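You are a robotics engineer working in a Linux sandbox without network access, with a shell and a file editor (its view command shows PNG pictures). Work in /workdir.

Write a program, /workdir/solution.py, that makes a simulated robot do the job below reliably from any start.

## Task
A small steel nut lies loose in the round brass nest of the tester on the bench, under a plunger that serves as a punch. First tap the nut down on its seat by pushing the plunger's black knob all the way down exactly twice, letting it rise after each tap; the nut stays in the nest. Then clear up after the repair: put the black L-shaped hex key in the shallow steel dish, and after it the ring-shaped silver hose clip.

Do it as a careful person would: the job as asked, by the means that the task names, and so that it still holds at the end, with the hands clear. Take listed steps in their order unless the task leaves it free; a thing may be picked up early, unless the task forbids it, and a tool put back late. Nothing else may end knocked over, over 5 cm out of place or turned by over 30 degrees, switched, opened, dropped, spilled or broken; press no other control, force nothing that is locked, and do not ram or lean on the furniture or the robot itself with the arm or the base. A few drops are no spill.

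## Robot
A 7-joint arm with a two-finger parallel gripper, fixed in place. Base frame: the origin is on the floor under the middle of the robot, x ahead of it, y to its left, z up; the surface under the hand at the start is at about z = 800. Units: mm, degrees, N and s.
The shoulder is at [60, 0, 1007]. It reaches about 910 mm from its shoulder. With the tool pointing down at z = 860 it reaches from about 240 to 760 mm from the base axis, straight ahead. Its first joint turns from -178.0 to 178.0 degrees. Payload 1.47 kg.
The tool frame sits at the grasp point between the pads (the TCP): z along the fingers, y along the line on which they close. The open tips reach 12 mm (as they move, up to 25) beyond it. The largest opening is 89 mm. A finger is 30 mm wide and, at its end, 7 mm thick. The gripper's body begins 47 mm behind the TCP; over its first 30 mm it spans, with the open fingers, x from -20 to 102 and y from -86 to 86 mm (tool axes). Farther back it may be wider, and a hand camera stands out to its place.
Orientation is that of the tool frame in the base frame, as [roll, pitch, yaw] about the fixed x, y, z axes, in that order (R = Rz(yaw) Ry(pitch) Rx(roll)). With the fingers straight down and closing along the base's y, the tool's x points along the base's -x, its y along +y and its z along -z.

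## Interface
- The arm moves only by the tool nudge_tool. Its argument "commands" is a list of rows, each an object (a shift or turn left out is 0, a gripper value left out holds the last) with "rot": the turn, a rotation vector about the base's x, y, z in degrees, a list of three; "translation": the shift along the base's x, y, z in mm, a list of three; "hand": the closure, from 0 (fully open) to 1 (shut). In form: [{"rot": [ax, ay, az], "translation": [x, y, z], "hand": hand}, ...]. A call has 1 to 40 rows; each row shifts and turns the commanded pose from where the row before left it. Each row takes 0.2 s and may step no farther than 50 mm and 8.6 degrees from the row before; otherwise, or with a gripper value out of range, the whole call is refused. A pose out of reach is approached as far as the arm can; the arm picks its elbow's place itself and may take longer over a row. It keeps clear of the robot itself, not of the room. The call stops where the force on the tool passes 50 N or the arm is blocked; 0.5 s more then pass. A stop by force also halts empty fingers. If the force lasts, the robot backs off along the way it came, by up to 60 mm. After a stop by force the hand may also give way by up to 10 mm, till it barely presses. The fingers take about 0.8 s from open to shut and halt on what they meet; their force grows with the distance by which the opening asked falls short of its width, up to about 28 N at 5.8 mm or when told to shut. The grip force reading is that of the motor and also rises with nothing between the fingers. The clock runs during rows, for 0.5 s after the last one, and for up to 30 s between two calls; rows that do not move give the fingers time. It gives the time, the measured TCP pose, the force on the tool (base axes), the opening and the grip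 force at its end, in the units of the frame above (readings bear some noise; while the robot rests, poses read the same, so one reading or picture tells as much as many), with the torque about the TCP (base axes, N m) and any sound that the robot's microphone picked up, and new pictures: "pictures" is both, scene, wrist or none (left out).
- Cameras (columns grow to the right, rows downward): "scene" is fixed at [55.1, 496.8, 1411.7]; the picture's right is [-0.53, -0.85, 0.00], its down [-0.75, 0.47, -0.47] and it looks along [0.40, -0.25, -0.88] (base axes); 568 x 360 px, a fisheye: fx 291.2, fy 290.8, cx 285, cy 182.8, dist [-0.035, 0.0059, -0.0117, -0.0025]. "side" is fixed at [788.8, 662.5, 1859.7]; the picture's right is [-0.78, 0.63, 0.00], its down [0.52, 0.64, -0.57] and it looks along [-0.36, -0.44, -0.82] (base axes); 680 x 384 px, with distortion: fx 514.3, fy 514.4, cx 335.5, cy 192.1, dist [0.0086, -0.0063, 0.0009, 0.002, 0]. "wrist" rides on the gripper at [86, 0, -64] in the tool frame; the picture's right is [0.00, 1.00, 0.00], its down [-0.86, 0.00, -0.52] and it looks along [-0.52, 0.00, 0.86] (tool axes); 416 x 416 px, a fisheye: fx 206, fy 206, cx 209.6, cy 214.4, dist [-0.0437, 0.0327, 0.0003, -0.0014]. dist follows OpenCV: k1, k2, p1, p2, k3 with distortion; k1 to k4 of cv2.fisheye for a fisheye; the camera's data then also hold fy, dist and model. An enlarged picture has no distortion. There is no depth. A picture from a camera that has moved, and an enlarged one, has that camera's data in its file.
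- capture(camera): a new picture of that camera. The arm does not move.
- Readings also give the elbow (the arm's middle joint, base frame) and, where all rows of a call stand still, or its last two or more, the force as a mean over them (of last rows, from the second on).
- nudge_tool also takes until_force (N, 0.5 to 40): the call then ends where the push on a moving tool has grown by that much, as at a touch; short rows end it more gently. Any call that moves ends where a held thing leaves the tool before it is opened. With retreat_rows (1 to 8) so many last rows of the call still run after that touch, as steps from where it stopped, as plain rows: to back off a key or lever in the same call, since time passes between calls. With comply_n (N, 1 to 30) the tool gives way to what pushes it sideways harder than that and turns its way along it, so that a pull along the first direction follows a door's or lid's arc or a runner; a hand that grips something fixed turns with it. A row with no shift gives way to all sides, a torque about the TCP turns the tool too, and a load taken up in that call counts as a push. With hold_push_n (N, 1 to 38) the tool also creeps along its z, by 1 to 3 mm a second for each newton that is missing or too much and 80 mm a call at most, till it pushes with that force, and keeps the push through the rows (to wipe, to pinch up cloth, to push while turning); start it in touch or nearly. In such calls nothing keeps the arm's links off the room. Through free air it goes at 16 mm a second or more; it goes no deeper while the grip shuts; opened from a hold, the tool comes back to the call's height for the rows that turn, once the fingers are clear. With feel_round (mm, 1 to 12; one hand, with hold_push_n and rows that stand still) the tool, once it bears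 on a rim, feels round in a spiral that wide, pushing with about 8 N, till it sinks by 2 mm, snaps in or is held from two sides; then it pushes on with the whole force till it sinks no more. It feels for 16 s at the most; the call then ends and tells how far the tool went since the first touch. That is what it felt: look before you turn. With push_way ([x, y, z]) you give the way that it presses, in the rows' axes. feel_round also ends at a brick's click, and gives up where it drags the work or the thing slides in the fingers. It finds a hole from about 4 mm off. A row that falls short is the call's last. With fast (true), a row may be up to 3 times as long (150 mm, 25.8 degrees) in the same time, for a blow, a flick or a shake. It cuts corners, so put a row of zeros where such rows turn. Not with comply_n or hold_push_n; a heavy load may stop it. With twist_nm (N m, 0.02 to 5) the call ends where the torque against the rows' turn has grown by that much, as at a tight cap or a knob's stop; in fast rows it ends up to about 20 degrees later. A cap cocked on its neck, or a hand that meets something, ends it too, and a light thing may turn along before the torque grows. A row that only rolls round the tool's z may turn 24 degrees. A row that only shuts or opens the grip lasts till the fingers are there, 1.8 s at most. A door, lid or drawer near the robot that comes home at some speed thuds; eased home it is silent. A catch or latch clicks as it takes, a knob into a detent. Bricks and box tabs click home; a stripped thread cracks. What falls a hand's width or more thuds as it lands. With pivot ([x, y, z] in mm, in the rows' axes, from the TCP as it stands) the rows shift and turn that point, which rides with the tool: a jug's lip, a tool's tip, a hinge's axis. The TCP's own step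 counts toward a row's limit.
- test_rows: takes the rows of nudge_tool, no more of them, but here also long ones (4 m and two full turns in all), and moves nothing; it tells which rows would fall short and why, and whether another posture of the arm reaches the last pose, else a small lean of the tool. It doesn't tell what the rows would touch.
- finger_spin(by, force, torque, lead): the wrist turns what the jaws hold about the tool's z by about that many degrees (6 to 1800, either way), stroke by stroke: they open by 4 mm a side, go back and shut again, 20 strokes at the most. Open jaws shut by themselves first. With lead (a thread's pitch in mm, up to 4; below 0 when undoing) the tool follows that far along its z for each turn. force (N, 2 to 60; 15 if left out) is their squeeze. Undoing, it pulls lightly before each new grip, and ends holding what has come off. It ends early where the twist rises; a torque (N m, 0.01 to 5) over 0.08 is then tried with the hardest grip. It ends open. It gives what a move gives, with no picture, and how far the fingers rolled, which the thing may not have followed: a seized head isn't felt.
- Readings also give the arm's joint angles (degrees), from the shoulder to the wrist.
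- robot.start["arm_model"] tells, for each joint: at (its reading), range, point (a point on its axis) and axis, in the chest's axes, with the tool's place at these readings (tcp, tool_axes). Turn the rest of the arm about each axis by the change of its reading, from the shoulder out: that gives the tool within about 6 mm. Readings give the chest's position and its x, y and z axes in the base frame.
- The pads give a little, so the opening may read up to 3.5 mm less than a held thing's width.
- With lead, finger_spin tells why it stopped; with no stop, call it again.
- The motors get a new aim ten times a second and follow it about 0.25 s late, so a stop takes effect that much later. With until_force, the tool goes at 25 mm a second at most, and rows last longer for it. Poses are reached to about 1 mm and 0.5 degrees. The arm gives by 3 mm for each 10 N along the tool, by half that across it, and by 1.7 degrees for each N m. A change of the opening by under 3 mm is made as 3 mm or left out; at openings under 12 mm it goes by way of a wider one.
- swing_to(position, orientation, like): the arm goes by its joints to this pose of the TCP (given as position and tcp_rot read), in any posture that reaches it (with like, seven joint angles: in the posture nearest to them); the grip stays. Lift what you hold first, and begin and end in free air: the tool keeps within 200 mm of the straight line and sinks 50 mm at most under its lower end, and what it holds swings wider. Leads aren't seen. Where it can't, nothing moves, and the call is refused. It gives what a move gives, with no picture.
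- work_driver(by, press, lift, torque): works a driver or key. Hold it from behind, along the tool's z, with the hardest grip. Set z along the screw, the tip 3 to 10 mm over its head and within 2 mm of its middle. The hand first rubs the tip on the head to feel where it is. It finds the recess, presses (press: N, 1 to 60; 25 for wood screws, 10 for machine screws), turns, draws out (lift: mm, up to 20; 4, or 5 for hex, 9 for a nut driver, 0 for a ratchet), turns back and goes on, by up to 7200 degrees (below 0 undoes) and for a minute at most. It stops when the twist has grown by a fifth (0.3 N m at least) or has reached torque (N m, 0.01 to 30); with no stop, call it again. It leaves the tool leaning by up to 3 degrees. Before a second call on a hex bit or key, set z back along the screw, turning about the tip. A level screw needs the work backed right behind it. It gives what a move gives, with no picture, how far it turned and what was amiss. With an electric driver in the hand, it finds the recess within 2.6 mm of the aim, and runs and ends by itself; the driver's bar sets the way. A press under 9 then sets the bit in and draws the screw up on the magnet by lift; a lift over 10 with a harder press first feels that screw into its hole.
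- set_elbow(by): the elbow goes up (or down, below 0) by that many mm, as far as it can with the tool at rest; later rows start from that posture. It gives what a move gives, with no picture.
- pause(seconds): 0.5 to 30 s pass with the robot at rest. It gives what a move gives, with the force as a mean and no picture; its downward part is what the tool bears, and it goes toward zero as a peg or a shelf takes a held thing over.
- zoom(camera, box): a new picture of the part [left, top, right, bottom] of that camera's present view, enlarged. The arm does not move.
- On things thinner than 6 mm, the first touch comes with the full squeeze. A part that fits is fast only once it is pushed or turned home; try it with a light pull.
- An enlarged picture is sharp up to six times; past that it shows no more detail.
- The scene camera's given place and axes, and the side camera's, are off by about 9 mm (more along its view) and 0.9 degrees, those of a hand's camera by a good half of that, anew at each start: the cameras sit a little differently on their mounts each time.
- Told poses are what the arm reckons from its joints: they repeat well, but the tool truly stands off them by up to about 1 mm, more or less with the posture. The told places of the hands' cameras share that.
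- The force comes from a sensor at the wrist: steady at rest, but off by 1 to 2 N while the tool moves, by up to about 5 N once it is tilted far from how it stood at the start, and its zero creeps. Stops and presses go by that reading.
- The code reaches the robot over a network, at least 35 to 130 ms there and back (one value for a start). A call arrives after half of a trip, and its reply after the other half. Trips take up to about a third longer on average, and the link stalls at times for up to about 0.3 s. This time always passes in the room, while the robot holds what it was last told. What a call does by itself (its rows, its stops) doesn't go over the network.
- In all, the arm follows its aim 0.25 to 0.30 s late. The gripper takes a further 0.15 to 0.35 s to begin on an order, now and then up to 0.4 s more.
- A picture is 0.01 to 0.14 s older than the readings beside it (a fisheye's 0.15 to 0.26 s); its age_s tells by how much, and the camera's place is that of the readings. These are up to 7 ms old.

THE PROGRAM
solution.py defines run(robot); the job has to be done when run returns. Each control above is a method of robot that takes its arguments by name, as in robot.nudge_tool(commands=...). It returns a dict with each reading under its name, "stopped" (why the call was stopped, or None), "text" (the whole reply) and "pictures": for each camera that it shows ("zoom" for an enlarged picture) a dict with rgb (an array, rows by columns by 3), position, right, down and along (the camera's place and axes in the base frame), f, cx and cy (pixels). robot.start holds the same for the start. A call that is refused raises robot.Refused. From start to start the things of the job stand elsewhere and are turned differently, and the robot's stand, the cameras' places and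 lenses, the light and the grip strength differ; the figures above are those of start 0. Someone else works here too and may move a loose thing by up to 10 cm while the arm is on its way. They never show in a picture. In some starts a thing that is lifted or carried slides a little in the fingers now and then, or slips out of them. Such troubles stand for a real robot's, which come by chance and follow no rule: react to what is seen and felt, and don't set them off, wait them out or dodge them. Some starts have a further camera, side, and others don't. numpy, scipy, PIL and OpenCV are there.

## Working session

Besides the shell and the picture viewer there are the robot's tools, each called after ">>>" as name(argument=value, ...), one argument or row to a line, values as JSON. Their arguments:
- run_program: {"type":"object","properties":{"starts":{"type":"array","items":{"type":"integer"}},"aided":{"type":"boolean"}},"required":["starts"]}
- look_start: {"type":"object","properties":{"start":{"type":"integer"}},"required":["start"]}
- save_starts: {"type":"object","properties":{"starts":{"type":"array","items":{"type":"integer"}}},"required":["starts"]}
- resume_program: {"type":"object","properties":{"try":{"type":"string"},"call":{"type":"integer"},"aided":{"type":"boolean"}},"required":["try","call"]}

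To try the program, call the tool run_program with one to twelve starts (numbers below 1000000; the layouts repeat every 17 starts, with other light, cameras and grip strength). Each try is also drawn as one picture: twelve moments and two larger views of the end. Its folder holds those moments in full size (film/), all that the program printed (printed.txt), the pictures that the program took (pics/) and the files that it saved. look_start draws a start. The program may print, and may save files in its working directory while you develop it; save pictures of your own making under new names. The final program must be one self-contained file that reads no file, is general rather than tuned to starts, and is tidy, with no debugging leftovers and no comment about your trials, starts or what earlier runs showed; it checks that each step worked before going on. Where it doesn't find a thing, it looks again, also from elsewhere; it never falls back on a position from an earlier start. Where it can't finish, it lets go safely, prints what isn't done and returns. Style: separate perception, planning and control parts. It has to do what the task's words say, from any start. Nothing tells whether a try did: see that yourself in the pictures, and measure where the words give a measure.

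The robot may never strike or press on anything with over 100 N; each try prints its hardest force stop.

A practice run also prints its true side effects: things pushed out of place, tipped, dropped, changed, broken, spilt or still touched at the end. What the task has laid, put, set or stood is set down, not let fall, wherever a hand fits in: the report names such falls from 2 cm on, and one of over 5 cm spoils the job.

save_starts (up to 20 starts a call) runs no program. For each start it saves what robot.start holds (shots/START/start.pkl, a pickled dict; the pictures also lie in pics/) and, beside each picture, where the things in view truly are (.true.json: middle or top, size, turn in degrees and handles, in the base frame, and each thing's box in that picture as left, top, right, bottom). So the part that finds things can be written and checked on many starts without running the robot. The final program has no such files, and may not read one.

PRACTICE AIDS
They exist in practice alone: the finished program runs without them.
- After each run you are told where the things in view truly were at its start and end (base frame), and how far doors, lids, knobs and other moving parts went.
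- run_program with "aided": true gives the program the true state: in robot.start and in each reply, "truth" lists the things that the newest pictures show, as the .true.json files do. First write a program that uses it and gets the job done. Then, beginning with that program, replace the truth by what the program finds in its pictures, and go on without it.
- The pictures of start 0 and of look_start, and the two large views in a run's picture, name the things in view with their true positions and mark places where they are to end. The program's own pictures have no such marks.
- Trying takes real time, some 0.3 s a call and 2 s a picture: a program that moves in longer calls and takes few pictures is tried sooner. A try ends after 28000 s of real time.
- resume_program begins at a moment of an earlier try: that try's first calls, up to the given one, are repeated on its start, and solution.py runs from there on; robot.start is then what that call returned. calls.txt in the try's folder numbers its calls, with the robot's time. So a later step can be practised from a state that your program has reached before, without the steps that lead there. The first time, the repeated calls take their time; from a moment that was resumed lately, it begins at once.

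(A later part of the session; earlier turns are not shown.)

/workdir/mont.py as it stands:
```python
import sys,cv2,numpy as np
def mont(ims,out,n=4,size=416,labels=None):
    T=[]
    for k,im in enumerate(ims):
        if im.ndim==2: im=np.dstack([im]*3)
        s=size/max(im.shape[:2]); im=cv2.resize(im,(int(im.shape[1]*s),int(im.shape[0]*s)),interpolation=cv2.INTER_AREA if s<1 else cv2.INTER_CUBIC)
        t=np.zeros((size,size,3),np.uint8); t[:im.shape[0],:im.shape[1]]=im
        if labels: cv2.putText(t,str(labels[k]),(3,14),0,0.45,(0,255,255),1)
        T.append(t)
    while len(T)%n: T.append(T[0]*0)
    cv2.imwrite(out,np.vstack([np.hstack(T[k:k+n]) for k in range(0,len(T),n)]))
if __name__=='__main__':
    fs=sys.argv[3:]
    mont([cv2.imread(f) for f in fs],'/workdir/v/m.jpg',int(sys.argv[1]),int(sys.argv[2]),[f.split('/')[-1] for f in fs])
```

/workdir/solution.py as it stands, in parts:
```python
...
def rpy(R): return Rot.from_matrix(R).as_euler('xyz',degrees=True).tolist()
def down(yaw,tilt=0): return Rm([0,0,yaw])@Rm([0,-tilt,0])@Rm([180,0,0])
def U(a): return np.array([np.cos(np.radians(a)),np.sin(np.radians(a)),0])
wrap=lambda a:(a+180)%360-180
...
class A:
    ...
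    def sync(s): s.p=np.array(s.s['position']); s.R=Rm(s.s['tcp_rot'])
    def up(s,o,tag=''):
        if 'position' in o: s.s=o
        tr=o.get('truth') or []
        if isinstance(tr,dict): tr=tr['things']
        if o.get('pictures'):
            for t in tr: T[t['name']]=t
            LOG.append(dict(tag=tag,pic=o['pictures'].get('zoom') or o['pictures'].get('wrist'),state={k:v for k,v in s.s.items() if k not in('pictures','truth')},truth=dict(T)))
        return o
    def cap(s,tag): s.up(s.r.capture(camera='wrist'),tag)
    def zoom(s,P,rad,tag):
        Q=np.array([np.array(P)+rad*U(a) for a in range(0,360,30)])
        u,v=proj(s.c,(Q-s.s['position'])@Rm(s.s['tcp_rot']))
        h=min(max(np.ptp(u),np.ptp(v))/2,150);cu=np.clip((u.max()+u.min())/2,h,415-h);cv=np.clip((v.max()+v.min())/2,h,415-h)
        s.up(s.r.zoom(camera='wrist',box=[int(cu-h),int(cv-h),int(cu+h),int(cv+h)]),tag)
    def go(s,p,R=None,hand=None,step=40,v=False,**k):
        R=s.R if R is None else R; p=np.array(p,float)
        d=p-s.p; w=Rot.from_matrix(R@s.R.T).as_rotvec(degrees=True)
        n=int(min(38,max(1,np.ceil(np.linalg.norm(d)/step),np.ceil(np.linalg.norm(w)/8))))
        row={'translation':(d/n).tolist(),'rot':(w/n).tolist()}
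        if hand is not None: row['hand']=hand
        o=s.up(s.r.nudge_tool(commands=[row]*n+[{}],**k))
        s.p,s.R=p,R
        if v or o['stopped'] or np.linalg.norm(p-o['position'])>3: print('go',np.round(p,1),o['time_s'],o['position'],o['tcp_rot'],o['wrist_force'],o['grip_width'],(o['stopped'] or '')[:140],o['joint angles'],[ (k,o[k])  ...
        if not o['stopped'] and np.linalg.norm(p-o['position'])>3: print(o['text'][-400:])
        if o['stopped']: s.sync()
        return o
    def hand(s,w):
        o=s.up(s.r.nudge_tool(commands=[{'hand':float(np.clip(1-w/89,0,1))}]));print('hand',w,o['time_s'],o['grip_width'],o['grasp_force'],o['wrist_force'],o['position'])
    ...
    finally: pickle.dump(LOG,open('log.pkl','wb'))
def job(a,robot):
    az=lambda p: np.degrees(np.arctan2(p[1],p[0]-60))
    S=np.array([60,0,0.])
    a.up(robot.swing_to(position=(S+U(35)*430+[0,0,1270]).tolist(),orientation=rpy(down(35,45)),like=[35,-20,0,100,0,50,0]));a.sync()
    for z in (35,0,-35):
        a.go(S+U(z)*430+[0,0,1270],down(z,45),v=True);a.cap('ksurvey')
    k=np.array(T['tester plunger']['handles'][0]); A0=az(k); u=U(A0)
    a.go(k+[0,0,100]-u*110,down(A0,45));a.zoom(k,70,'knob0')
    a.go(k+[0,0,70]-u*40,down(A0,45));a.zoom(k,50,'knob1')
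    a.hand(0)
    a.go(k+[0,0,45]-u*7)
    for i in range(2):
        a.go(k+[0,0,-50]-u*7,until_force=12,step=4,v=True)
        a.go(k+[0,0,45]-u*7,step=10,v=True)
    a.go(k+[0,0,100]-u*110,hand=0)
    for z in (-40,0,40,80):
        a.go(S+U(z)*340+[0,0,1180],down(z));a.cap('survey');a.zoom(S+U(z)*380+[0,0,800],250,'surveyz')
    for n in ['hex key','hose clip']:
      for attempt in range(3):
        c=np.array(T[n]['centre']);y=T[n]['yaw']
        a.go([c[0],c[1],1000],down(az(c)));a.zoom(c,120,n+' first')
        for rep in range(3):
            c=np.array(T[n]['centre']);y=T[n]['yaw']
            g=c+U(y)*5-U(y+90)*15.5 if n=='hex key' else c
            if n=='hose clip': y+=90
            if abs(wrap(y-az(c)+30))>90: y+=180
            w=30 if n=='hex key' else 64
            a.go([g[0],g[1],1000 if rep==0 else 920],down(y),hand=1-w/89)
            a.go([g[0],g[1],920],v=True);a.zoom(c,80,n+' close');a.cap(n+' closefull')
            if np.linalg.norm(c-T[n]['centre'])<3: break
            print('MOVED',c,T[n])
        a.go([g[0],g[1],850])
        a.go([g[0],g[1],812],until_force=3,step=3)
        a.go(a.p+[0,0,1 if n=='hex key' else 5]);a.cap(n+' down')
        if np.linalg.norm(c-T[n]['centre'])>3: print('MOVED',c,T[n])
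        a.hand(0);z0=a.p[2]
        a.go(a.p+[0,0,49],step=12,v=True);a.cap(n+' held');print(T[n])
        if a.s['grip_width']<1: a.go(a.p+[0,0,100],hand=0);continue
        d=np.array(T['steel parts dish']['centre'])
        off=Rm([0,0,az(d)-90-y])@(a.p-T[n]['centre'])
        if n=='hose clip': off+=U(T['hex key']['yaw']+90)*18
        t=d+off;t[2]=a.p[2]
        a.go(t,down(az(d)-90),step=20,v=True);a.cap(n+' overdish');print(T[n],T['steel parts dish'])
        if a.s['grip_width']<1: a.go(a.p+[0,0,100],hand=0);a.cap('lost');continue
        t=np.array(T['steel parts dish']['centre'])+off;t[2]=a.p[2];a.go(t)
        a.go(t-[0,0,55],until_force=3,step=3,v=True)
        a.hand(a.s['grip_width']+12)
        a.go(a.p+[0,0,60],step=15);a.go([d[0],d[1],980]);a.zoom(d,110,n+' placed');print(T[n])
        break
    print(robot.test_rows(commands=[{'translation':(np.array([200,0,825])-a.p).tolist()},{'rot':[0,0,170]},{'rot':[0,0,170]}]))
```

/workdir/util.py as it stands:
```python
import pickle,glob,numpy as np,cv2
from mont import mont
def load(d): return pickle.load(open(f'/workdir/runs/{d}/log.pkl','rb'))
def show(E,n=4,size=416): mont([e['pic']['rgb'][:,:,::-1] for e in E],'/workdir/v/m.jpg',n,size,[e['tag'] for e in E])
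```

View /workdir/v/m.jpg

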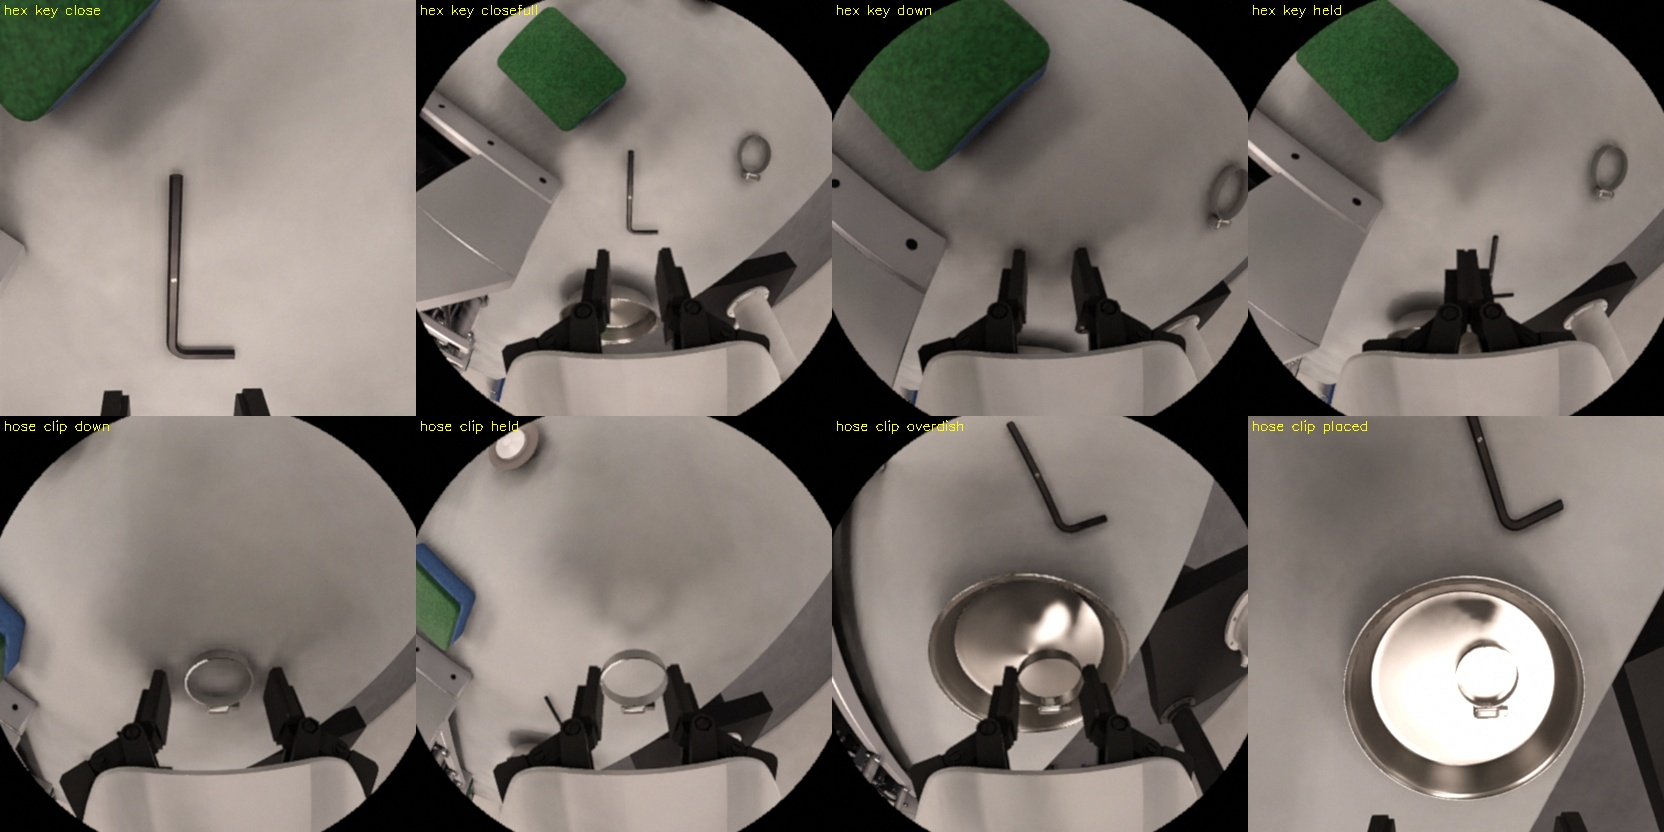

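```bash
cd /workdir; for s in 0 7; do grep "^go\|^hand\|^MOV\|^{" runs/003_start$s/printed.txt | sed 's/the force on the tool changed.*as the/TOUCH/' | cut -c1-190 | sed -n 9,24p; echo; done
```

```text
go [ 628.7  270.7 1188. ] 34.0 [629.0, 270.9, 1184.3] [179.6, -46.1, 26.1] [0.7, 0.7, 1.1] 88.8  [24.0, -0.8, 1.4, 103.6, 0.2, 31.1, -0.6] []
go [ 320.5 -218.5 1180. ] 38.0 [321.0, -218.5, 1176.2] [179.9, 0.9, -39.8] [0.1, 0.1, 0.0] 88.8  [-3.2, -25.0, -25.5, 103.2, -10.5, 100.4, 11.6] []
go [ 400.    0. 1180.] 40.1 [401.2, 0.9, 1176.2] [179.7, 0.6, 0.2] [0.1, 0.0, 0.0] 88.8  [11.6, -22.1, -8.0, 103.6, -3.3, 98.9, 3.4] []
go [ 320.5  218.5 1180. ] 42.3 [321.4, 218.8, 1176.4] [179.6, 0.8, 40.4] [0.1, 0.2, -0.2] 88.8  [28.8, -22.0, 8.2, 103.5, 2.6, 99.1, -3.6] []
go [ 119.   334.8 1180. ] 44.5 [119.8, 335.1, 1175.8] [179.7, 0.7, 80.4] [0.2, 0.2, -0.4] 88.8  [44.1, -25.1, 24.9, 103.5, 10.0, 100.0, -11.8] []
go [ 420.  279. 1000.] 47.2 [420.9, 279.1, 995.9] [179.7, 0.8, 38.0] [-0.2, -0.3, -0.1] 88.8  [25.4, -3.0, 12.2, 115.3, 0.3, 68.5, -0.5] []
go [ 416.4  294.9 1000. ] 49.3 [416.7, 294.7, 996.6] [179.8, 0.6, -4.6] [0.2, 0.0, -0.4] 30.5  [25.1, -2.0, 14.1, 114.1, 0.8, 68.4, 43.6] []
go [416.4 294.9 920. ] 50.5 [416.5, 295.4, 916.3] [179.8, 0.6, -4.5] [-0.1, 0.1, -0.2] 30.5  [25.2, 2.5, 14.4, 122.7, -0.4, 55.4, 44.5] []
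go [416.4 294.9 850. ] 51.8 [416.5, 294.4, 845.9] [179.8, 0.6, -4.6] [0.2, 0.2, 0.0] 30.5  [25.4, 9.1, 14.2, 127.6, -2.8, 44.2, 46.1] []
go [416.4 294.9 812. ] 54.4 [417.2, 294.9, 824.8] [179.8, 0.6, -4.6] [-0.2, -0.3, 0.3] 30.5 stopped in row 10: TOUCH [25.7, 11.7, 13.9, 128.4, -3.9, 40.8, 46.9] []
MOVED [420. 279. 802.] {'name': 'hex key', 'centre': [351.0, 254.0, 802.0], 'size': [95.0, 36.0, 5.0], 'yaw': 176.0, 'tilt': 0, 'foot_top_z': [800.0, 805.0], 'handles': [[361.0, 269.0, 802.0
hand 0 56.9 0.0 20.5 [0.0, 0.0, -0.4] [417.3, 295.0, 826.0]
go [417.2 294.9 874.8] 58.7 [416.4, 294.4, 874.6] [179.8, 0.6, -4.6] [0.1, 0.0, -0.3] 0.0  [25.2, 6.0, 14.5, 126.1, -1.7, 48.6, 45.3] []
{'name': 'hex key', 'centre': [351.0, 254.0, 802.0], 'size': [95.0, 36.0, 5.0], 'yaw': 176.0, 'tilt': 0, 'foot_top_z': [800.0, 805.0], 'handles': [[361.0, 269.0, 802.0]]}
go [347.1 269.8 920. ] 65.4 [346.9, 269.7, 920.1] [180.0, 0.1, -4.2] [0.0, 0.1, -0.3] 30.5  [22.7, -11.8, 19.8, 136.9, 4.9, 54.4, 43.5] []
go [347.1 269.8 812. ] 69.5 [346.2, 270.0, 824.7] [180.0, 0.1, -4.2] [-0.1, -0.1, 0.4] 30.5 stopped in row 11: TOUCH [22.1, -0.3, 21.2, 143.6, 0.2, 36.7, 47.3] []

go [ 541.6 -240.8 1188. ] 32.6 [540.9, -241.0, 1184.6] [-179.8, -45.2, -27.0] [-0.1, -0.2, -0.4] 88.8  [0.9, -20.1, -23.8, 120.1, -16.8, 33.9, 12.1] []
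go [ 320.5  218.5 1180. ] 39.3 [320.2, 218.4, 1177.0] [179.7, 0.5, 40.2] [-0.4, -0.3, -0.1] 88.8  [26.8, -22.6, 9.5, 103.8, 3.3, 98.9, -4.1] []
go [ 437. -212. 1000.] 46.2 [436.3, -213.5, 996.8] [-179.9, 0.7, -29.1] [-0.2, -0.3, -0.4] 88.8  [2.2, -8.8, -30.0, 120.1, -4.6, 68.3, 3.3] []
go [ 421.4 -216.7 1000. ] 48.8 [421.4, -217.4, 997.0] [-179.8, 0.6, -90.6] [-0.4, 0.0, -0.2] 30.0  [-4.6, -11.2, -24.8, 122.8, -4.4, 67.6, 63.2] []
go [ 421.4 -216.7  920. ] 50.0 [421.2, -217.9, 916.9] [-179.8, 0.6, -90.5] [-0.4, 0.0, 0.0] 30.0  [-5.0, -6.1, -25.8, 131.6, -2.5, 54.0, 61.3] []
go [ 421.4 -216.7  850. ] 51.5 [420.8, -218.6, 846.9] [-179.9, 0.6, -90.5] [-0.3, -0.1, -0.1] 30.0  [-5.3, 1.8, -26.2, 136.7, 2.1, 41.9, 57.5] []
go [ 421.4 -216.7  812. ] 54.0 [421.3, -217.2, 824.9] [-179.9, 0.6, -90.5] [-0.3, 0.1, 0.5] 30.4 stopped in row 9: TOUCH  [-5.4, 5.0, -25.7, 137.7, 4.4, 38.1, 56.0] []
hand 0 56.6 0.0 20.2 [-2.2, -0.5, 6.3] [421.7, -219.1, 829.2]
go [ 421.3 -217.2  874.9] 57.5 [421.2, -217.7, 848.4] [-180.0, 0.6, -90.5] [-0.3, 0.0, 0.0] 0.0 stopped in row 3: the held thing left the tool; the commanded pose is now the measured one [-5
{'name': 'hex key', 'centre': [438.0, -211.0, 802.0], 'size': [95.0, 36.0, 5.0], 'yaw': -91.0, 'tilt': 0, 'foot_top_z': [800.0, 805.0], 'handles': [[423.0, -202.0, 802.0]]}
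go [ 422.4 -215.7  920. ] 65.3 [422.2, -216.2, 920.0] [179.9, 0.1, -91.1] [0.0, -0.1, 0.1] 29.6  [-7.6, -6.2, -22.8, 131.4, -2.9, 54.4, 62.5] []
go [ 422.4 -215.7  812. ] 69.6 [422.7, -216.0, 824.8] [180.0, 0.0, -91.0] [-0.6, 0.1, 0.6] 29.6 stopped in row 11: TOUCH [-7.9, 4.9, -22.8, 137.7, 3.1, 37.9, 57.9] []
hand 0 72.2 0.0 20.2 [-0.8, -0.4, 5.2] [423.8, -216.7, 828.9]
go [ 422.7 -216.   874.8] 73.2 [422.1, -216.0, 851.0] [-179.9, 0.0, -91.1] [-0.4, -0.2, -0.5] 0.0 stopped in row 3: the held thing left the tool; the commanded pose is now the measured one [
{'name': 'hex key', 'centre': [438.0, -211.0, 802.0], 'size': [95.0, 36.0, 5.0], 'yaw': -91.0, 'tilt': 0, 'foot_top_z': [800.0, 805.0], 'handles': [[423.0, -202.0, 802.0]]}
go [ 422.4 -215.7  920. ] 81.0 [422.8, -215.5, 919.1] [179.9, 0.1, -90.8] [-0.3, -0.1, -0.1] 29.6  [-9.6, -6.0, -20.7, 131.4, -2.6, 54.4, 62.1] []
```

```bash
cd /workdir; cp solution.py collect.py; python3 - <<'EOF'
s=open('collect.py').read()
head=s[:s.index('def job')]
open('head.py','w').write(head)
open('solution.py','w').write(head+'''
def job(a,robot):
    az=lambda p: np.degrees(np.arctan2(p[1],p[0]-60))
    S=np.array([60,0,0.]);n='hex key'
    a.up(robot.swing_to(position=(S+U(0)*340+[0,0,1180]).tolist(),orientation=rpy(down(0,0)),like=[0,-20,0,100,0,90,0]));a.p=S+U(0)*340+[0,0,1180];a.R=down(0)
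    for dz,w in ((0,0),(-0.7,0),(-1.5,0),(-2.5,0),('push',0)):
        a.cap('x')
        c=np.array(T[n]['centre']);y=T[n]['yaw']
        g=c+U(y)*5-U(y+90)*15.5
        if abs(wrap(y-az(c)+30))>90: y+=180
        a.go([g[0],g[1],845],down(y),hand=1-26/89)
        a.go([g[0],g[1],812],until_force=3,step=3)
        if dz=='push':
            o=a.up(robot.nudge_tool(commands=[{}]*5+[{'hand':1}]*6,hold_push_n=5));print(o['text'][:200]);a.sync()
        else:
            a.go(a.p+[0,0,dz],v=True)
            a.hand(w)
        a.zoom(a.p+[0,0,-22],30,f'closed {dz}');z0=a.p[2]
        a.go(a.p+[0,0,40],step=10,v=True);a.cap(f'held {dz}');print(dz,T[n])
        if a.s['grip_width']>0.5: a.go(a.p-[0,0,45],until_force=3,step=3)
        a.hand(26);a.go(a.p+[0,0,40])
''')
EOF
```

```text
(no output)
```

>>> run_program(
  starts=[7],
  aided=true,
)

```text
start 7: the program ran to its end; ended at 70 s after 53 calls; force stops 0; side effects: hex key was let fall 2 cm into its place; picture: runs/004_start7/film.png
truly, at the start (base frame, mm): tester plunger middle [640.0, -290.0, 1006.0], slid to -0.0 (shut 0.0, open 62.0); hex key middle [437.0, -212.0, 802.0], turned -91.0 degrees; steel parts dish middle [300.0, 128.0, 821.0], turned -33.0 degrees; hose clip middle [225.0, -91.0, 806.0], turned -160.0 degrees
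truly, at the end (base frame, mm): tester plunger middle [640.0, -290.0, 1006.0], slid to -0.0 (shut 0.0, open 62.0); hex key middle [379.0, -201.0, 802.0], turned -102.0 degrees; steel parts dish middle [300.0, 128.0, 821.0], turned -33.0 degrees; hose clip middle [225.0, -91.0, 806.0], turned -160.0 degrees; moulded cap middle [495.0, -300.0, 811.0], turned -90.0 degrees; sponge middle [530.0, -150.0, 816.0]; moulded cap middle [495.0, -385.0, 811.0], turned -50.0 degrees; M10 hex nut middle [640.0, -290.0, 853.0], turned -90.0 degrees; tester power switch middle [620.0, -370.0, 857.0], turned to 0.0 degrees (shut 0.0, open 90.0); moulded cap middle [495.0, -470.0, 811.0], turned -10.0 degrees; tester air valve middle [620.0, -455.0, 857.0], turned to 0.0 degrees (shut 0.0, open 90.0); tester reset button middle [739.0, -428.0, 930.0], slid to -0.0 (shut 0.0, open 4.0)
truly, parts that move: tester plunger slides from 0 (shut) to 62 (open) mm: -0 at the start, -0 to -0 on the way, -0 at the end; tester power switch turns from 0 (shut) to 90 (open) degrees: 0 at the start, 0 to 0 on the way, 0 at the end; tester air valve turns from 0 (shut) to 90 (open) degrees: 0 at the start, 0 to 0 on the way, 0 at the end; tester reset button slides from 0 (shut) to 4 (open) mm: -0 at the start, -0 to -0 on the way, -0 at the end
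s': [[420.0, -200.0, 841.0]]}
go [ 421.1 -215.2  818.6] 41.6 [420.5, -215.5, 824.7] [180.0, 0.0, -91.0] [-0.5, -0.3, 0.3] 6.4 stopped in row 15: the force on the tool changed by as much as was asked; the commanded pose now lies on the row's line, as far along as the [-21.6, 4.2, -9.2, 138.2, 1.1, 37.6, 59.4] []
hand 26 42.8 26.0 0.2 [-0.5, -0.4, 0.5] [420.5, -215.6, 824.9]
go [ 420.4 -214.7  812. ] 47.4 [420.3, -215.1, 825.0] [180.0, 0.0, -91.0] [-0.4, -0.1, 0.3] 26.0 stopped in row 9: the force on the tool changed by as much as was asked; the commanded pose now lies on the row's line, as far along as the  [-21.4, 4.1, -9.5, 138.3, 1.1, 37.6, 59.4] []
go [ 420.3 -215.1  822.5] 48.4 [420.4, -215.1, 825.0] [180.0, 0.0, -91.0] [-2.0, 0.7, 4.5] 26.0  [-21.3, 4.1, -9.5, 138.3, 1.1, 37.6, 59.4] []
hand 0 50.3 6.4 25.4 [-1.3, -0.2, 5.5] [420.4, -215.6, 824.8]
go [ 420.3 -215.1  862.5] 52.0 [420.2, -214.4, 862.8] [180.0, 0.0, -91.0] [-0.3, -0.2, -0.5] 6.4  [-21.1, -0.8, -9.6, 136.5, -0.2, 44.2, 60.4] []
-2.5 {'name': 'hex key', 'centre': [435.0, -209.0, 840.0], 'size': [95.0, 36.0, 5.0], 'yaw': -91.0, 'tilt': 0, 'foot_top_z': [838.0, 843.0], 'handles': [[420.0, -199.0, 840.0]]}
go [ 420.3 -215.1  817.5] 55.7 [420.8, -214.8, 824.9] [180.0, 0.0, -91.0] [-0.3, -0.2, 0.1] 6.4 stopped in row 15: the force on the tool changed by as much as was asked; the commanded pose now lies on the row's line, as far along as the [-21.1, 4.1, -9.6, 138.3, 1.1, 37.6, 59.5] []
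hand 26 56.9 26.0 0.5 [-0.3, -0.3, 0.2] [420.8, -214.8, 825.1]
go [ 420.4 -213.7  812. ] 61.5 [420.3, -213.7, 825.1] [180.0, 0.0, -91.0] [-0.4, -0.1, -0.2] 26.0 stopped in row 9: the force on the tool changed by as much as was asked; the commanded pose now lies on the row's line, as far along as the  [-20.8, 4.0, -9.8, 138.4, 1.1, 37.6, 59.5] []
time_s: 65.2
position: [420.2, -214.0, 824.8]
tcp_rot: [-179.9, -0.1, -91.0]
wrist_force: [-2.0, 0.5, 5.4]
mean force: [-1.87, 0.43, 5.13]
ft_torque: [0.06, -0.02, 0.0]
grip_width: 6.4
grasp_force: 24
go [ 420.2 -214.   864.8] 67.0 [420.1, -213.8, 863.3] [-179.9, 0.0, -91.0] [0.0, 0.0, -0.1] 0.0 stopped in row 5: the held thing left the tool; the commanded pose is now the measured one [-20.7, -1.0, -10.0, 136.6, -0.2, 44.3, 60.5] []
push {'name': 'hex key', 'centre': [379.0, -201.0, 802.0], 'size': [95.0, 36.0, 5.0], 'yaw': -102.0, 'tilt': 180, 'foot_top_z': [800.0, 805.0], 'handles': [[396.0, -195.0, 802.0]]}
hand 26 68.6 26.0 0.0 [0.0, 0.0, -0.2] [420.0, -213.7, 863.2]
```

```bash
cd /workdir; d=$(ls runs | tail -1); sed 's/the force on the tool changed.*as the/TOUCH/' runs/$d/printed.txt | cut -c1-150; python3 -c "
from util import *
L=load('$d');show([e for e in L if e['tag'][0] in 'ch'][:8])"
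```

```text
go [ 421.4 -216.7  812. ] 9.1 [421.7, -217.7, 825.1] [179.9, -0.2, -91.1] [-0.4, 0.1, 0.6] 26.0 stopped in row 9: TOUCH  [-22.7, 4.5, -8.3, 137.8, 0.7
go [ 421.7 -217.7  825.1] 10.1 [421.6, -217.7, 825.1] [179.9, -0.2, -91.1] [-0.4, 0.1, 0.3] 26.0  [-22.7, 4.4, -8.3, 137.8, 0.6, 37.7, 59.6] []
hand 0 11.6 0.0 19.7 [-1.4, -0.1, 7.0] [422.8, -218.3, 829.0]
go [ 421.7 -217.7  865.1] 12.7 [421.5, -217.2, 850.0] [179.9, -0.3, -91.0] [-0.4, -0.2, -0.5] 0.0 stopped in row 3: the held thing left the tool; the 
0 {'name': 'hex key', 'centre': [437.0, -211.0, 802.0], 'size': [95.0, 36.0, 5.0], 'yaw': -91.0, 'tilt': 0, 'foot_top_z': [800.0, 805.0], 'handles': [
hand 26 14.3 26.0 0.1 [-0.4, -0.2, -0.4] [421.5, -217.2, 850.3]
go [ 421.4 -215.7  812. ] 19.0 [421.7, -216.1, 825.1] [179.9, -0.2, -91.1] [-0.6, -0.2, 0.5] 26.0 stopped in row 9: TOUCH  [-22.2, 4.3, -8.5, 138.0, 0
go [ 421.7 -216.1  824.4] 20.1 [421.8, -216.2, 825.1] [180.0, -0.2, -91.0] [-0.7, -0.3, 2.3] 26.0  [-22.2, 4.3, -8.5, 138.0, 0.8, 37.6, 59.7] []
hand 0 21.9 6.4 25.5 [-0.7, -0.3, 2.1] [421.8, -216.3, 824.8]
go [ 421.7 -216.1  864.4] 23.7 [422.0, -216.2, 864.2] [180.0, -0.1, -91.0] [-0.3, -0.1, -0.4] 6.4  [-22.1, -0.6, -8.7, 136.0, -0.2, 44.5, 60.3] []
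-0.7 {'name': 'hex key', 'centre': [437.0, -211.0, 842.0], 'size': [95.0, 36.0, 5.0], 'yaw': -91.0, 'tilt': 0, 'foot_top_z': [839.0, 845.0], 'handles'
go [ 421.7 -216.1  819.4] 27.4 [421.5, -215.9, 824.7] [180.0, 0.0, -91.0] [-0.3, -0.1, 0.1] 6.4 stopped in row 15: TOUCH [-22.1, 4.3, -8.8, 138.0, 1.1
hand 26 28.9 26.0 0.0 [-0.1, -0.3, 0.5] [421.5, -216.0, 824.9]
go [ 420.4 -215.7  812. ] 33.4 [421.1, -215.2, 825.1] [180.0, 0.0, -91.0] [-0.2, -0.3, 0.1] 26.0 stopped in row 9: TOUCH  [-21.8, 4.2, -9.0, 138.1, 1.
go [ 421.1 -215.2  823.6] 34.5 [421.2, -215.2, 825.0] [180.0, 0.0, -91.0] [-0.8, 0.1, 2.8] 26.0  [-21.8, 4.2, -9.0, 138.1, 1.1, 37.7, 59.4] []
hand 0 36.1 6.4 25.5 [-1.2, -1.0, 4.3] [420.7, -215.9, 824.9]
go [ 421.1 -215.2  863.6] 37.9 [420.1, -215.5, 863.5] [180.0, 0.0, -91.0] [-0.3, -0.1, -0.5] 6.4  [-21.7, -0.8, -9.2, 136.4, -0.2, 44.4, 60.3] []
-1.5 {'name': 'hex key', 'centre': [435.0, -210.0, 841.0], 'size': [95.0, 36.0, 5.0], 'yaw': -91.0, 'tilt': 0, 'foot_top_z': [839.0, 844.0], 'handles'
go [ 421.1 -215.2  818.6] 41.6 [420.5, -215.5, 824.7] [180.0, 0.0, -91.0] [-0.5, -0.3, 0.3] 6.4 stopped in row 15: TOUCH [-21.6, 4.2, -9.2, 138.2, 1.1
hand 26 42.8 26.0 0.2 [-0.5, -0.4, 0.5] [420.5, -215.6, 824.9]
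go [ 420.4 -214.7  812. ] 47.4 [420.3, -215.1, 825.0] [180.0, 0.0, -91.0] [-0.4, -0.1, 0.3] 26.0 stopped in row 9: TOUCH  [-21.4, 4.1, -9.5, 138.3, 1.
go [ 420.3 -215.1  822.5] 48.4 [420.4, -215.1, 825.0] [180.0, 0.0, -91.0] [-2.0, 0.7, 4.5] 26.0  [-21.3, 4.1, -9.5, 138.3, 1.1, 37.6, 59.4] []
hand 0 50.3 6.4 25.4 [-1.3, -0.2, 5.5] [420.4, -215.6, 824.8]
go [ 420.3 -215.1  862.5] 52.0 [420.2, -214.4, 862.8] [180.0, 0.0, -91.0] [-0.3, -0.2, -0.5] 6.4  [-21.1, -0.8, -9.6, 136.5, -0.2, 44.2, 60.4] []
-2.5 {'name': 'hex key', 'centre': [435.0, -209.0, 840.0], 'size': [95.0, 36.0, 5.0], 'yaw': -91.0, 'tilt': 0, 'foot_top_z': [838.0, 843.0], 'handles'
go [ 420.3 -215.1  817.5] 55.7 [420.8, -214.8, 824.9] [180.0, 0.0, -91.0] [-0.3, -0.2, 0.1] 6.4 stopped in row 15: TOUCH [-21.1, 4.1, -9.6, 138.3, 1.1
hand 26 56.9 26.0 0.5 [-0.3, -0.3, 0.2] [420.8, -214.8, 825.1]
go [ 420.4 -213.7  812. ] 61.5 [420.3, -213.7, 825.1] [180.0, 0.0, -91.0] [-0.4, -0.1, -0.2] 26.0 stopped in row 9: TOUCH  [-20.8, 4.0, -9.8, 138.4, 1
time_s: 65.2
position: [420.2, -214.0, 824.8]
tcp_rot: [-179.9, -0.1, -91.0]
wrist_force: [-2.0, 0.5, 5.4]
mean force: [-1.87, 0.43, 5.13]
ft_torque: [0.06, -0.02, 0.0]
grip_width: 6.4
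grasp_force: 24
go [ 420.2 -214.   864.8] 67.0 [420.1, -213.8, 863.3] [-179.9, 0.0, -91.0] [0.0, 0.0, -0.1] 0.0 stopped in row 5: the held thing left the tool; the co
push {'name': 'hex key', 'centre': [379.0, -201.0, 802.0], 'size': [95.0, 36.0, 5.0], 'yaw': -102.0, 'tilt': 180, 'foot_top_z': [800.0, 805.0], 'handl
hand 26 68.6 26.0 0.0 [0.0, 0.0, -0.2] [420.0, -213.7, 863.2]
```

View /workdir/v/m.jpg

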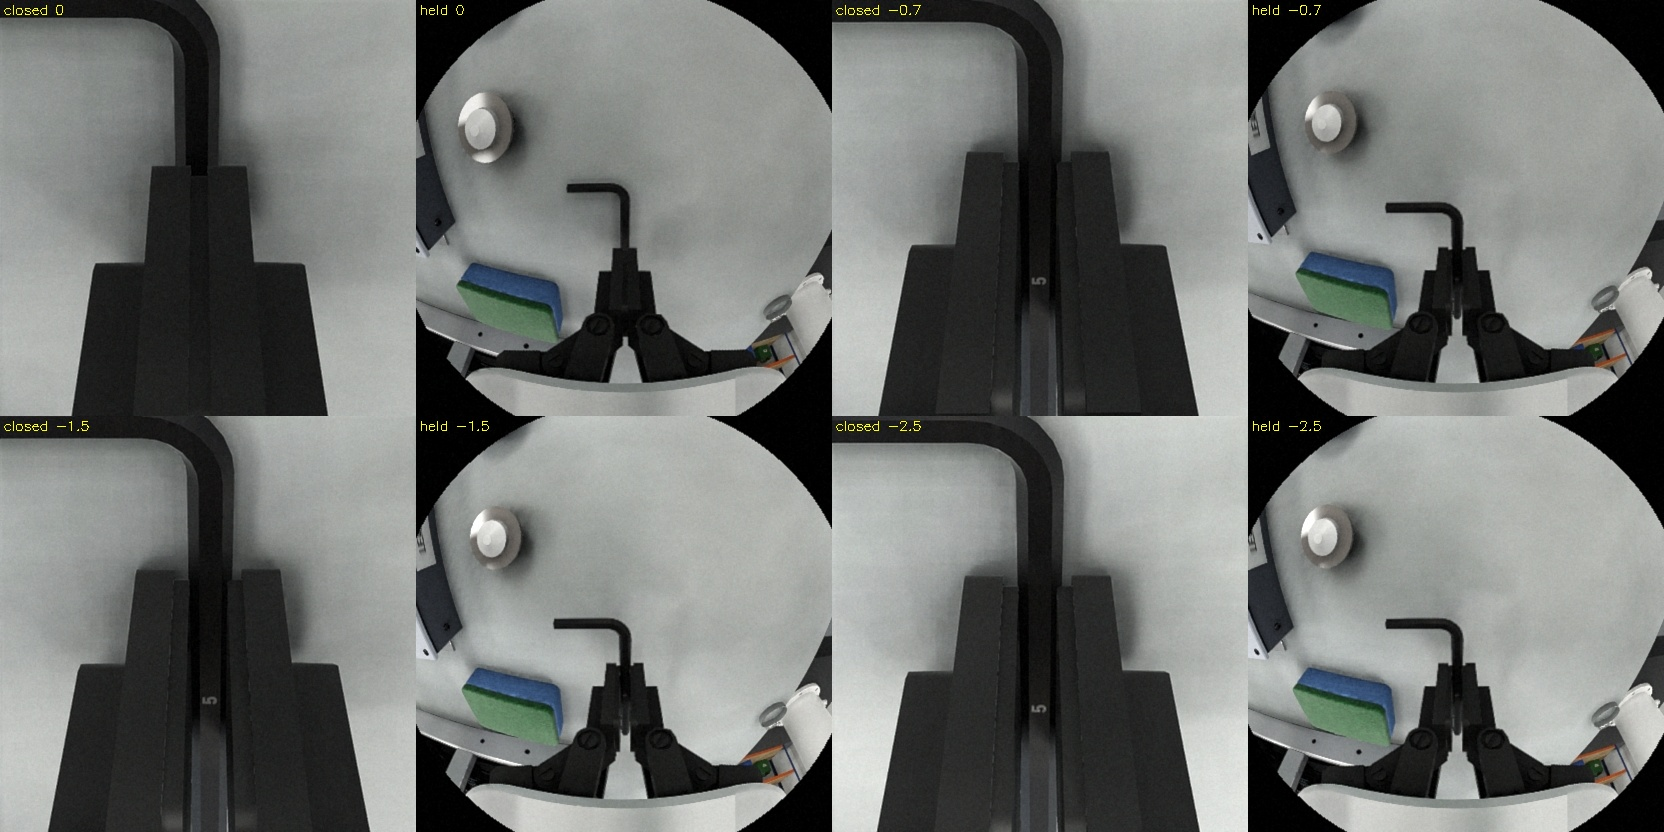

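```bash
cd /workdir; python3 - <<'EOF'
head=open('head.py').read()
open('solution.py','w').write(head+'''
def job(a,robot):
    az=lambda p: np.degrees(np.arctan2(p[1],p[0]-60))
    S=np.array([60,0,0.]);n='hex key';out=[]
    a.up(robot.swing_to(position=(S+U(0)*340+[0,0,1180]).tolist(),orientation=rpy(down(0,0)),like=[0,-20,0,100,0,90,0]));a.p=S+U(0)*340+[0,0,1180];a.R=down(0)
    for dz,w in ((-2,0),(-2,3),(-2,0),(-2,3),(-4,0),(-4,3)):
        for rep in range(2):
            a.cap('x')
            c=np.array(T[n]['centre']);y=T[n]['yaw']
            g=c+U(y)*5-U(y+90)*15.5*(1 if T[n]['tilt']<90 else -1)
            if abs(wrap(y-az(c)+30))>90: y+=180
            a.go([g[0],g[1],900 if rep==0 else 845],down(y),hand=1-26/89)
            a.go([g[0],g[1],840])
        a.go([g[0],g[1],812],until_force=3,step=3)
        a.go(a.p+[0,0,dz])
        a.hand(w);r=[dz,w,a.s['grip_width'],a.s['grasp_force']]
        for d in ([0,0,40],[-40,40,0],[40,-40,0],[-40,40,0],[40,-40,0]):
            o=a.go(a.p+d,step=10)
            if o['stopped']: r.append(('LOST',d,o['stopped'][:40]));break
        a.cap('held');r+=[a.s['grip_width'],np.round(np.array(T[n]['centre'])-c).tolist(),T[n]['tilt'],T[n]['foot_top_z'],a.s['position'][2]];out.append(r)
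        if a.s['grip_width']>w+1: a.go(a.p-[0,0,45],until_force=3,step=4)
        a.hand(26);a.go(a.p+[0,0,80])
    print(' '*2000)
    for r in out: print(r)
''')
EOF
```

```text
(no output)
```

>>> run_program(
  starts=[7,3,9,10],
  aided=true,
)

```text
start 7: the program ran to its end; ended at 144 s after 104 calls; force stops 0; side effects: none; picture: runs/005_start7/film.png
truly, at the start (base frame, mm): tester plunger middle [640.0, -290.0, 1006.0], slid to -0.0 (shut 0.0, open 62.0); hex key middle [437.0, -212.0, 802.0], turned -91.0 degrees; steel parts dish middle [300.0, 128.0, 821.0], turned -33.0 degrees; hose clip middle [225.0, -91.0, 806.0], turned -160.0 degrees
truly, at the end (base frame, mm): tester plunger middle [640.0, -290.0, 1006.0], slid to -0.0 (shut 0.0, open 62.0); hex key middle [442.0, -209.0, 802.0], turned -95.0 degrees; steel parts dish middle [300.0, 128.0, 821.0], turned -33.0 degrees; hose clip middle [225.0, -91.0, 806.0], turned -160.0 degrees; moulded cap middle [495.0, -300.0, 811.0], turned -90.0 degrees; sponge middle [530.0, -150.0, 816.0]; moulded cap middle [495.0, -385.0, 811.0], turned -50.0 degrees; M10 hex nut middle [640.0, -290.0, 853.0], turned -90.0 degrees; tester power switch middle [620.0, -370.0, 857.0], turned to 0.0 degrees (shut 0.0, open 90.0); moulded cap middle [495.0, -470.0, 811.0], turned -10.0 degrees; tester air valve middle [620.0, -455.0, 857.0], turned to 0.0 degrees (shut 0.0, open 90.0); tester reset button middle [739.0, -428.0, 930.0], slid to -0.0 (shut 0.0, open 4.0)
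truly, parts that move: tester plunger slides from 0 (shut) to 62 (open) mm: -0 at the start, -0 to -0 on the way, -0 at the end; tester power switch turns from 0 (shut) to 90 (open) degrees: 0 at the start, 0 to 0 on the way, 0 at the end; tester air valve turns from 0 (shut) to 90 (open) degrees: 0 at the start, 0 to 0 on the way, 0 at the end; tester reset button slides from 0 (shut) to 4 (open) mm: -0 at the start, -0 to -0 on the way, -0 at the end
 [426.1, -213.4, 825.1]
                                                                                                                                                                                                                                                                                                                                                                                                                                                                                                                                                                                                                                                                                                                                                                                                                                                                                                                                                                                                                                                                                                                                                                                                                                                                                                                                                                                                                                                                                                                                                                                                                                                                                                                                                                                                                                                                                                                                                                                              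                                                                                  
[-2, 0, 6.4, 25.5, 6.4, [0.0, 1.0, 39.0], 0, [838.0, 843.0], 863.3]
[-2, 3, 6.4, 9.4, 6.4, [-1.0, 0.0, 38.0], 0, [837.0, 843.0], 862.4]
[-2, 0, 6.4, 25.5, 6.4, [-1.0, 0.0, 39.0], 0, [838.0, 843.0], 863.1]
[-2, 3, 6.4, 25.2, ('LOST', [0, 0, 40], 'stopped in row 5: the held thing left th'), 3.2, [7.0, 1.0, 0.0], 0, [800.0, 805.0], 863.1]
[-4, 0, 6.4, 25.6, 6.4, [-1.0, 1.0, 36.0], 0, [836.0, 841.0], 860.5]
[-4, 3, 6.4, 7.8, 6.4, [-1.0, 1.0, 36.0], 0, [836.0, 841.0], 860.7]

start 3: the program ran to its end; ended at 141 s after 104 calls; force stops 0; side effects: none; picture: runs/005_start3/film.png
truly, at the start (base frame, mm): tester plunger middle [690.0, -240.0, 1006.0], slid to -0.0 (shut 0.0, open 62.0); hex key middle [399.0, -330.0, 802.0], turned -51.0 degrees; steel parts dish middle [403.0, 76.0, 821.0], turned 15.0 degrees; hose clip middle [387.0, -85.0, 806.0], turned 149.0 degrees
truly, at the end (base frame, mm): tester plunger middle [690.0, -240.0, 1006.0], slid to -0.0 (shut 0.0, open 62.0); hex key middle [416.0, -308.0, 802.0], turned -43.0 degrees; steel parts dish middle [403.0, 76.0, 821.0], turned 15.0 degrees; hose clip middle [387.0, -85.0, 806.0], turned 149.0 degrees; moulded cap middle [545.0, -335.0, 811.0], turned -50.0 degrees; moulded cap middle [545.0, -250.0, 811.0], turned -90.0 degrees; moulded cap middle [545.0, -420.0, 811.0], turned -10.0 degrees; tester power switch middle [670.0, -320.0, 857.0], turned to 0.0 degrees (shut 0.0, open 90.0); tester air valve middle [670.0, -405.0, 857.0], turned to 0.0 degrees (shut 0.0, open 90.0); sponge middle [580.0, -100.0, 816.0]; M10 hex nut middle [690.0, -240.0, 853.0], turned -90.0 degrees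; tester reset button middle [789.0, -378.0, 930.0], slid to -0.0 (shut 0.0, open 4.0)
truly, parts that move: tester plunger slides from 0 (shut) to 62 (open) mm: -0 at the start, -0 to -0 on the way, -0 at the end; tester power switch turns from 0 (shut) to 90 (open) degrees: 0 at the start, 0 to 0 on the way, 0 at the end; tester air valve turns from 0 (shut) to 90 (open) degrees: 0 at the start, 0 to 0 on the way, 0 at the end; tester reset button slides from 0 (shut) to 4 (open) mm: -0 at the start, -0 to -0 on the way, -0 at the end
410.1, -323.0, 824.9]
                                                                                                                                                                                                                                                                                                                                                                                                                                                                                                                                                                                                                                                                                                                                                                                                                                                                                                                                                                                                                                                                                                                                                                                                                                                                                                                                                                                                                                                                                                                                                                                                                                                                                                                                                                                                                                                                                                         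                                                                                                                                                                       
[-2, 0, 6.5, 23.8, 6.5, [0.0, 0.0, 38.0], 0, [838.0, 843.0], 862.5]
[-2, 3, 6.5, 22.8, 6.5, [-1.0, 0.0, 39.0], 0, [838.0, 844.0], 863.2]
[-2, 0, 6.5, 24.4, 6.5, [0.0, 0.0, 39.0], 0, [838.0, 843.0], 863.4]
[-2, 3, 6.5, 24.6, ('LOST', [0, 0, 40], 'stopped in row 5: the held thing left th'), 1.6, [20.0, 21.0, 0.0], 0, [800.0, 805.0], 863.1]
[-4, 0, 6.5, 24.0, 6.5, [-1.0, 1.0, 37.0], 0, [836.0, 842.0], 861.0]
[-4, 3, 6.5, 9.8, 6.5, [-1.0, 0.0, 37.0], 1, [836.0, 842.0], 860.7]

start 9: the program ran to its end; ended at 134 s after 101 calls; force stops 0; side effects: none; picture: runs/005_start9/film.png
truly, at the start (base frame, mm): tester plunger middle [657.0, 318.0, 1006.0], slid to -0.0 (shut 0.0, open 62.0); hex key middle [489.0, 97.0, 802.0], turned 53.0 degrees; steel parts dish middle [172.0, 311.0, 821.0], turned -165.0 degrees; hose clip middle [372.0, 197.0, 806.0], turned -158.0 degrees
truly, at the end (base frame, mm): tester plunger middle [657.0, 318.0, 1006.0], slid to -0.0 (shut 0.0, open 62.0); hex key middle [395.0, 163.0, 802.0], turned 51.0 degrees; steel parts dish middle [172.0, 311.0, 821.0], turned -165.0 degrees; hose clip middle [372.0, 197.0, 806.0], turned -158.0 degrees; moulded cap middle [562.0, 209.0, 811.0], turned -45.0 degrees; moulded cap middle [622.0, 149.0, 811.0], turned -5.0 degrees; sponge middle [481.0, 340.0, 816.0]; moulded cap middle [682.0, 89.0, 811.0], turned 35.0 degrees; tester power switch middle [700.0, 247.0, 857.0], turned to 0.0 degrees (shut 0.0, open 90.0); M10 hex nut middle [657.0, 318.0, 853.0], turned -45.0 degrees; tester air valve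 middle [760.0, 187.0, 857.0], turned to 0.0 degrees (shut 0.0, open 90.0)
truly, parts that move: tester plunger slides from 0 (shut) to 62 (open) mm: -0 at the start, -0 to -0 on the way, -0 at the end; tester power switch turns from 0 (shut) to 90 (open) degrees: 0 at the start, 0 to 0 on the way, 0 at the end; tester air valve turns from 0 (shut) to 90 (open) degrees: 0 at the start, 0 to 0 on the way, 0 at the end
                                                                                                                                                                                                                                                                                                                                                                                                                                                                                                                                                                                                                                                                                                                                                                                                                                                                                                                                                                                                                                                                                                                                                                                                                                                                                                                                                                                                                                                                                                                                                                                                                                                                                                                                                                                                                                                                                                                                                                                                                               
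[-2, 0, 6.4, 27.5, ('LOST', [40, -40, 0], 'stopped in row 1: the held thing left th'), 0.0, [-65.0, 50.0, 0.0], 0, [800.0, 805.0], 863.2]
[-2, 3, 6.4, 26.5, 6.4, [0.0, -1.0, 39.0], 0, [838.0, 843.0], 862.9]
[-2, 0, 6.4, 6.0, 6.4, [0.0, 0.0, 38.0], 0, [838.0, 843.0], 862.6]
[-2, 3, 6.4, 27.2, 6.4, [1.0, -1.0, 38.0], 0, [838.0, 843.0], 862.3]
[-4, 0, 6.4, 27.5, 6.4, [0.0, -2.0, 37.0], 0, [836.0, 841.0], 860.8]
[-4, 3, 6.4, 27.5, ('LOST', [0, 0, 40], 'stopped in row 5: the held thing left th'), 3.6, [-30.0, 20.0, 0.0], 0, [800.0, 805.0], 861.4]

start 10: the program ran to its end; ended at 124 s after 98 calls; force stops 0; side effects: none; picture: runs/005_start10/film.png
truly, at the start (base frame, mm): tester plunger middle [657.0, 318.0, 1006.0], slid to -0.0 (shut 0.0, open 62.0); hex key middle [482.0, 127.0, 802.0], turned -7.0 degrees; steel parts dish middle [100.0, 372.0, 821.0], turned -115.0 degrees; hose clip middle [366.0, 74.0, 806.0], turned 35.0 degrees
truly, at the end (base frame, mm): tester plunger middle [657.0, 318.0, 1006.0], slid to -0.0 (shut 0.0, open 62.0); hex key middle [411.0, 274.0, 807.0], turned 30.0 degrees; steel parts dish middle [100.0, 372.0, 821.0], turned -115.0 degrees; hose clip middle [366.0, 74.0, 806.0], turned 35.0 degrees; sponge middle [476.0, 352.0, 816.0]; moulded cap middle [562.0, 209.0, 811.0], turned -45.0 degrees; M10 hex nut middle [657.0, 318.0, 853.0], turned -45.0 degrees; moulded cap middle [622.0, 149.0, 811.0], turned -5.0 degrees; moulded cap middle [682.0, 89.0, 811.0], turned 35.0 degrees; tester reset button middle [825.0, 291.0, 930.0], slid to -0.0 (shut 0.0, open 4.0)
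truly, parts that move: tester plunger slides from 0 (shut) to 62 (open) mm: -0 at the start, -0 to -0 on the way, -0 at the end; tester power switch turns from 0 (shut) to 90 (open) degrees: 0 at the start, 0 to 0 on the way, 0 at the end; tester air valve turns from 0 (shut) to 90 (open) degrees: 0 at the start, 0 to 0 on the way, 0 at the end; tester reset button slides from 0 (shut) to 4 (open) mm: -0 at the start, -0 to -0 on the way, -0 at the end
                                                                                                                                                                                                                                                                                                                                                                                                                                                                                                                                                                                                                                                                                                                                                                                                                                                                                                                                                                                                                                                                                                                                                                                                                                                                                                                                                                                                                                                                                                                                                                                                                                                                                                                                                                                                                                                                                                                                                   
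[-2, 0, 6.5, 26.7, 6.5, [0.0, -1.0, 38.0], 0, [838.0, 843.0], 862.5]
[-2, 3, 6.5, 28.0, ('LOST', [40, -40, 0], 'stopped in row 6: the held thing left th'), 2.7, [-12.0, 99.0, 0.0], 0, [800.0, 805.0], 862.7]
[-2, 0, 6.5, 27.2, 6.5, [-1.0, -1.0, 39.0], 0, [838.0, 843.0], 863.2]
[-2, 3, 6.5, 26.5, ('LOST', [40, -40, 0], 'stopped in row 4: the held thing left th'), 4.1, [-48.0, 45.0, 16.0], 79, [799.0, 836.0], 862.6]
[-4, 0, 0.0, 22.1, 0.0, [-1.0, -1.0, -8.0], 28, [799.0, 821.0], 866.6]
[-4, 3, 5.9, 10.4, ('LOST', [0, 0, 40], 'stopped in row 5: the held thing left th'), 1.9, [-9.0, 6.0, -3.0], 16, [800.0, 814.0], 861.1]
```

```bash
cd /workdir; python3 - <<'EOF'
s=open('collect.py').read()
s=s.replace("""        a.go(k+[0,0,-50]-u*7,until_force=12,step=4,v=True)
""","""        a.go(k+[0,0,-20]-u*7,step=8,v=True)
        while a.s['wrist_force'][2]<13: a.go(a.p-[0,0,7],v=True)
""")
s=s.replace("if o['stopped']: s.sync()","if o['stopped']:\n            s.p=np.array(o['position'])\n            if 'measured' in o['stopped']: s.sync()")
s=s.replace("1 if n=='hex key' else 5","-2.5 if n=='hex key' else 4")
s=s.replace("a.hand(0);z0","a.hand(4.5 if n=='hex key' else 0);z0").replace("a.s['grip_width']<1:","a.s['grip_width']<5.5:")
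s=s.replace("o['grip_width'],(o['stopped'] or '')[:140]","o['grip_width'],o['grasp_force'],(o['stopped'] or '')[:45]")
s=s[:s.index("    print(robot.test_rows")]+"    print('\\n'*1500)\n"
s=s.replace("for attempt in range(3)","for attempt in range(4)")
open('collect2.py','w').write(s);open('solution.py','w').write(s)
EOF
```

```text
(no output)
```

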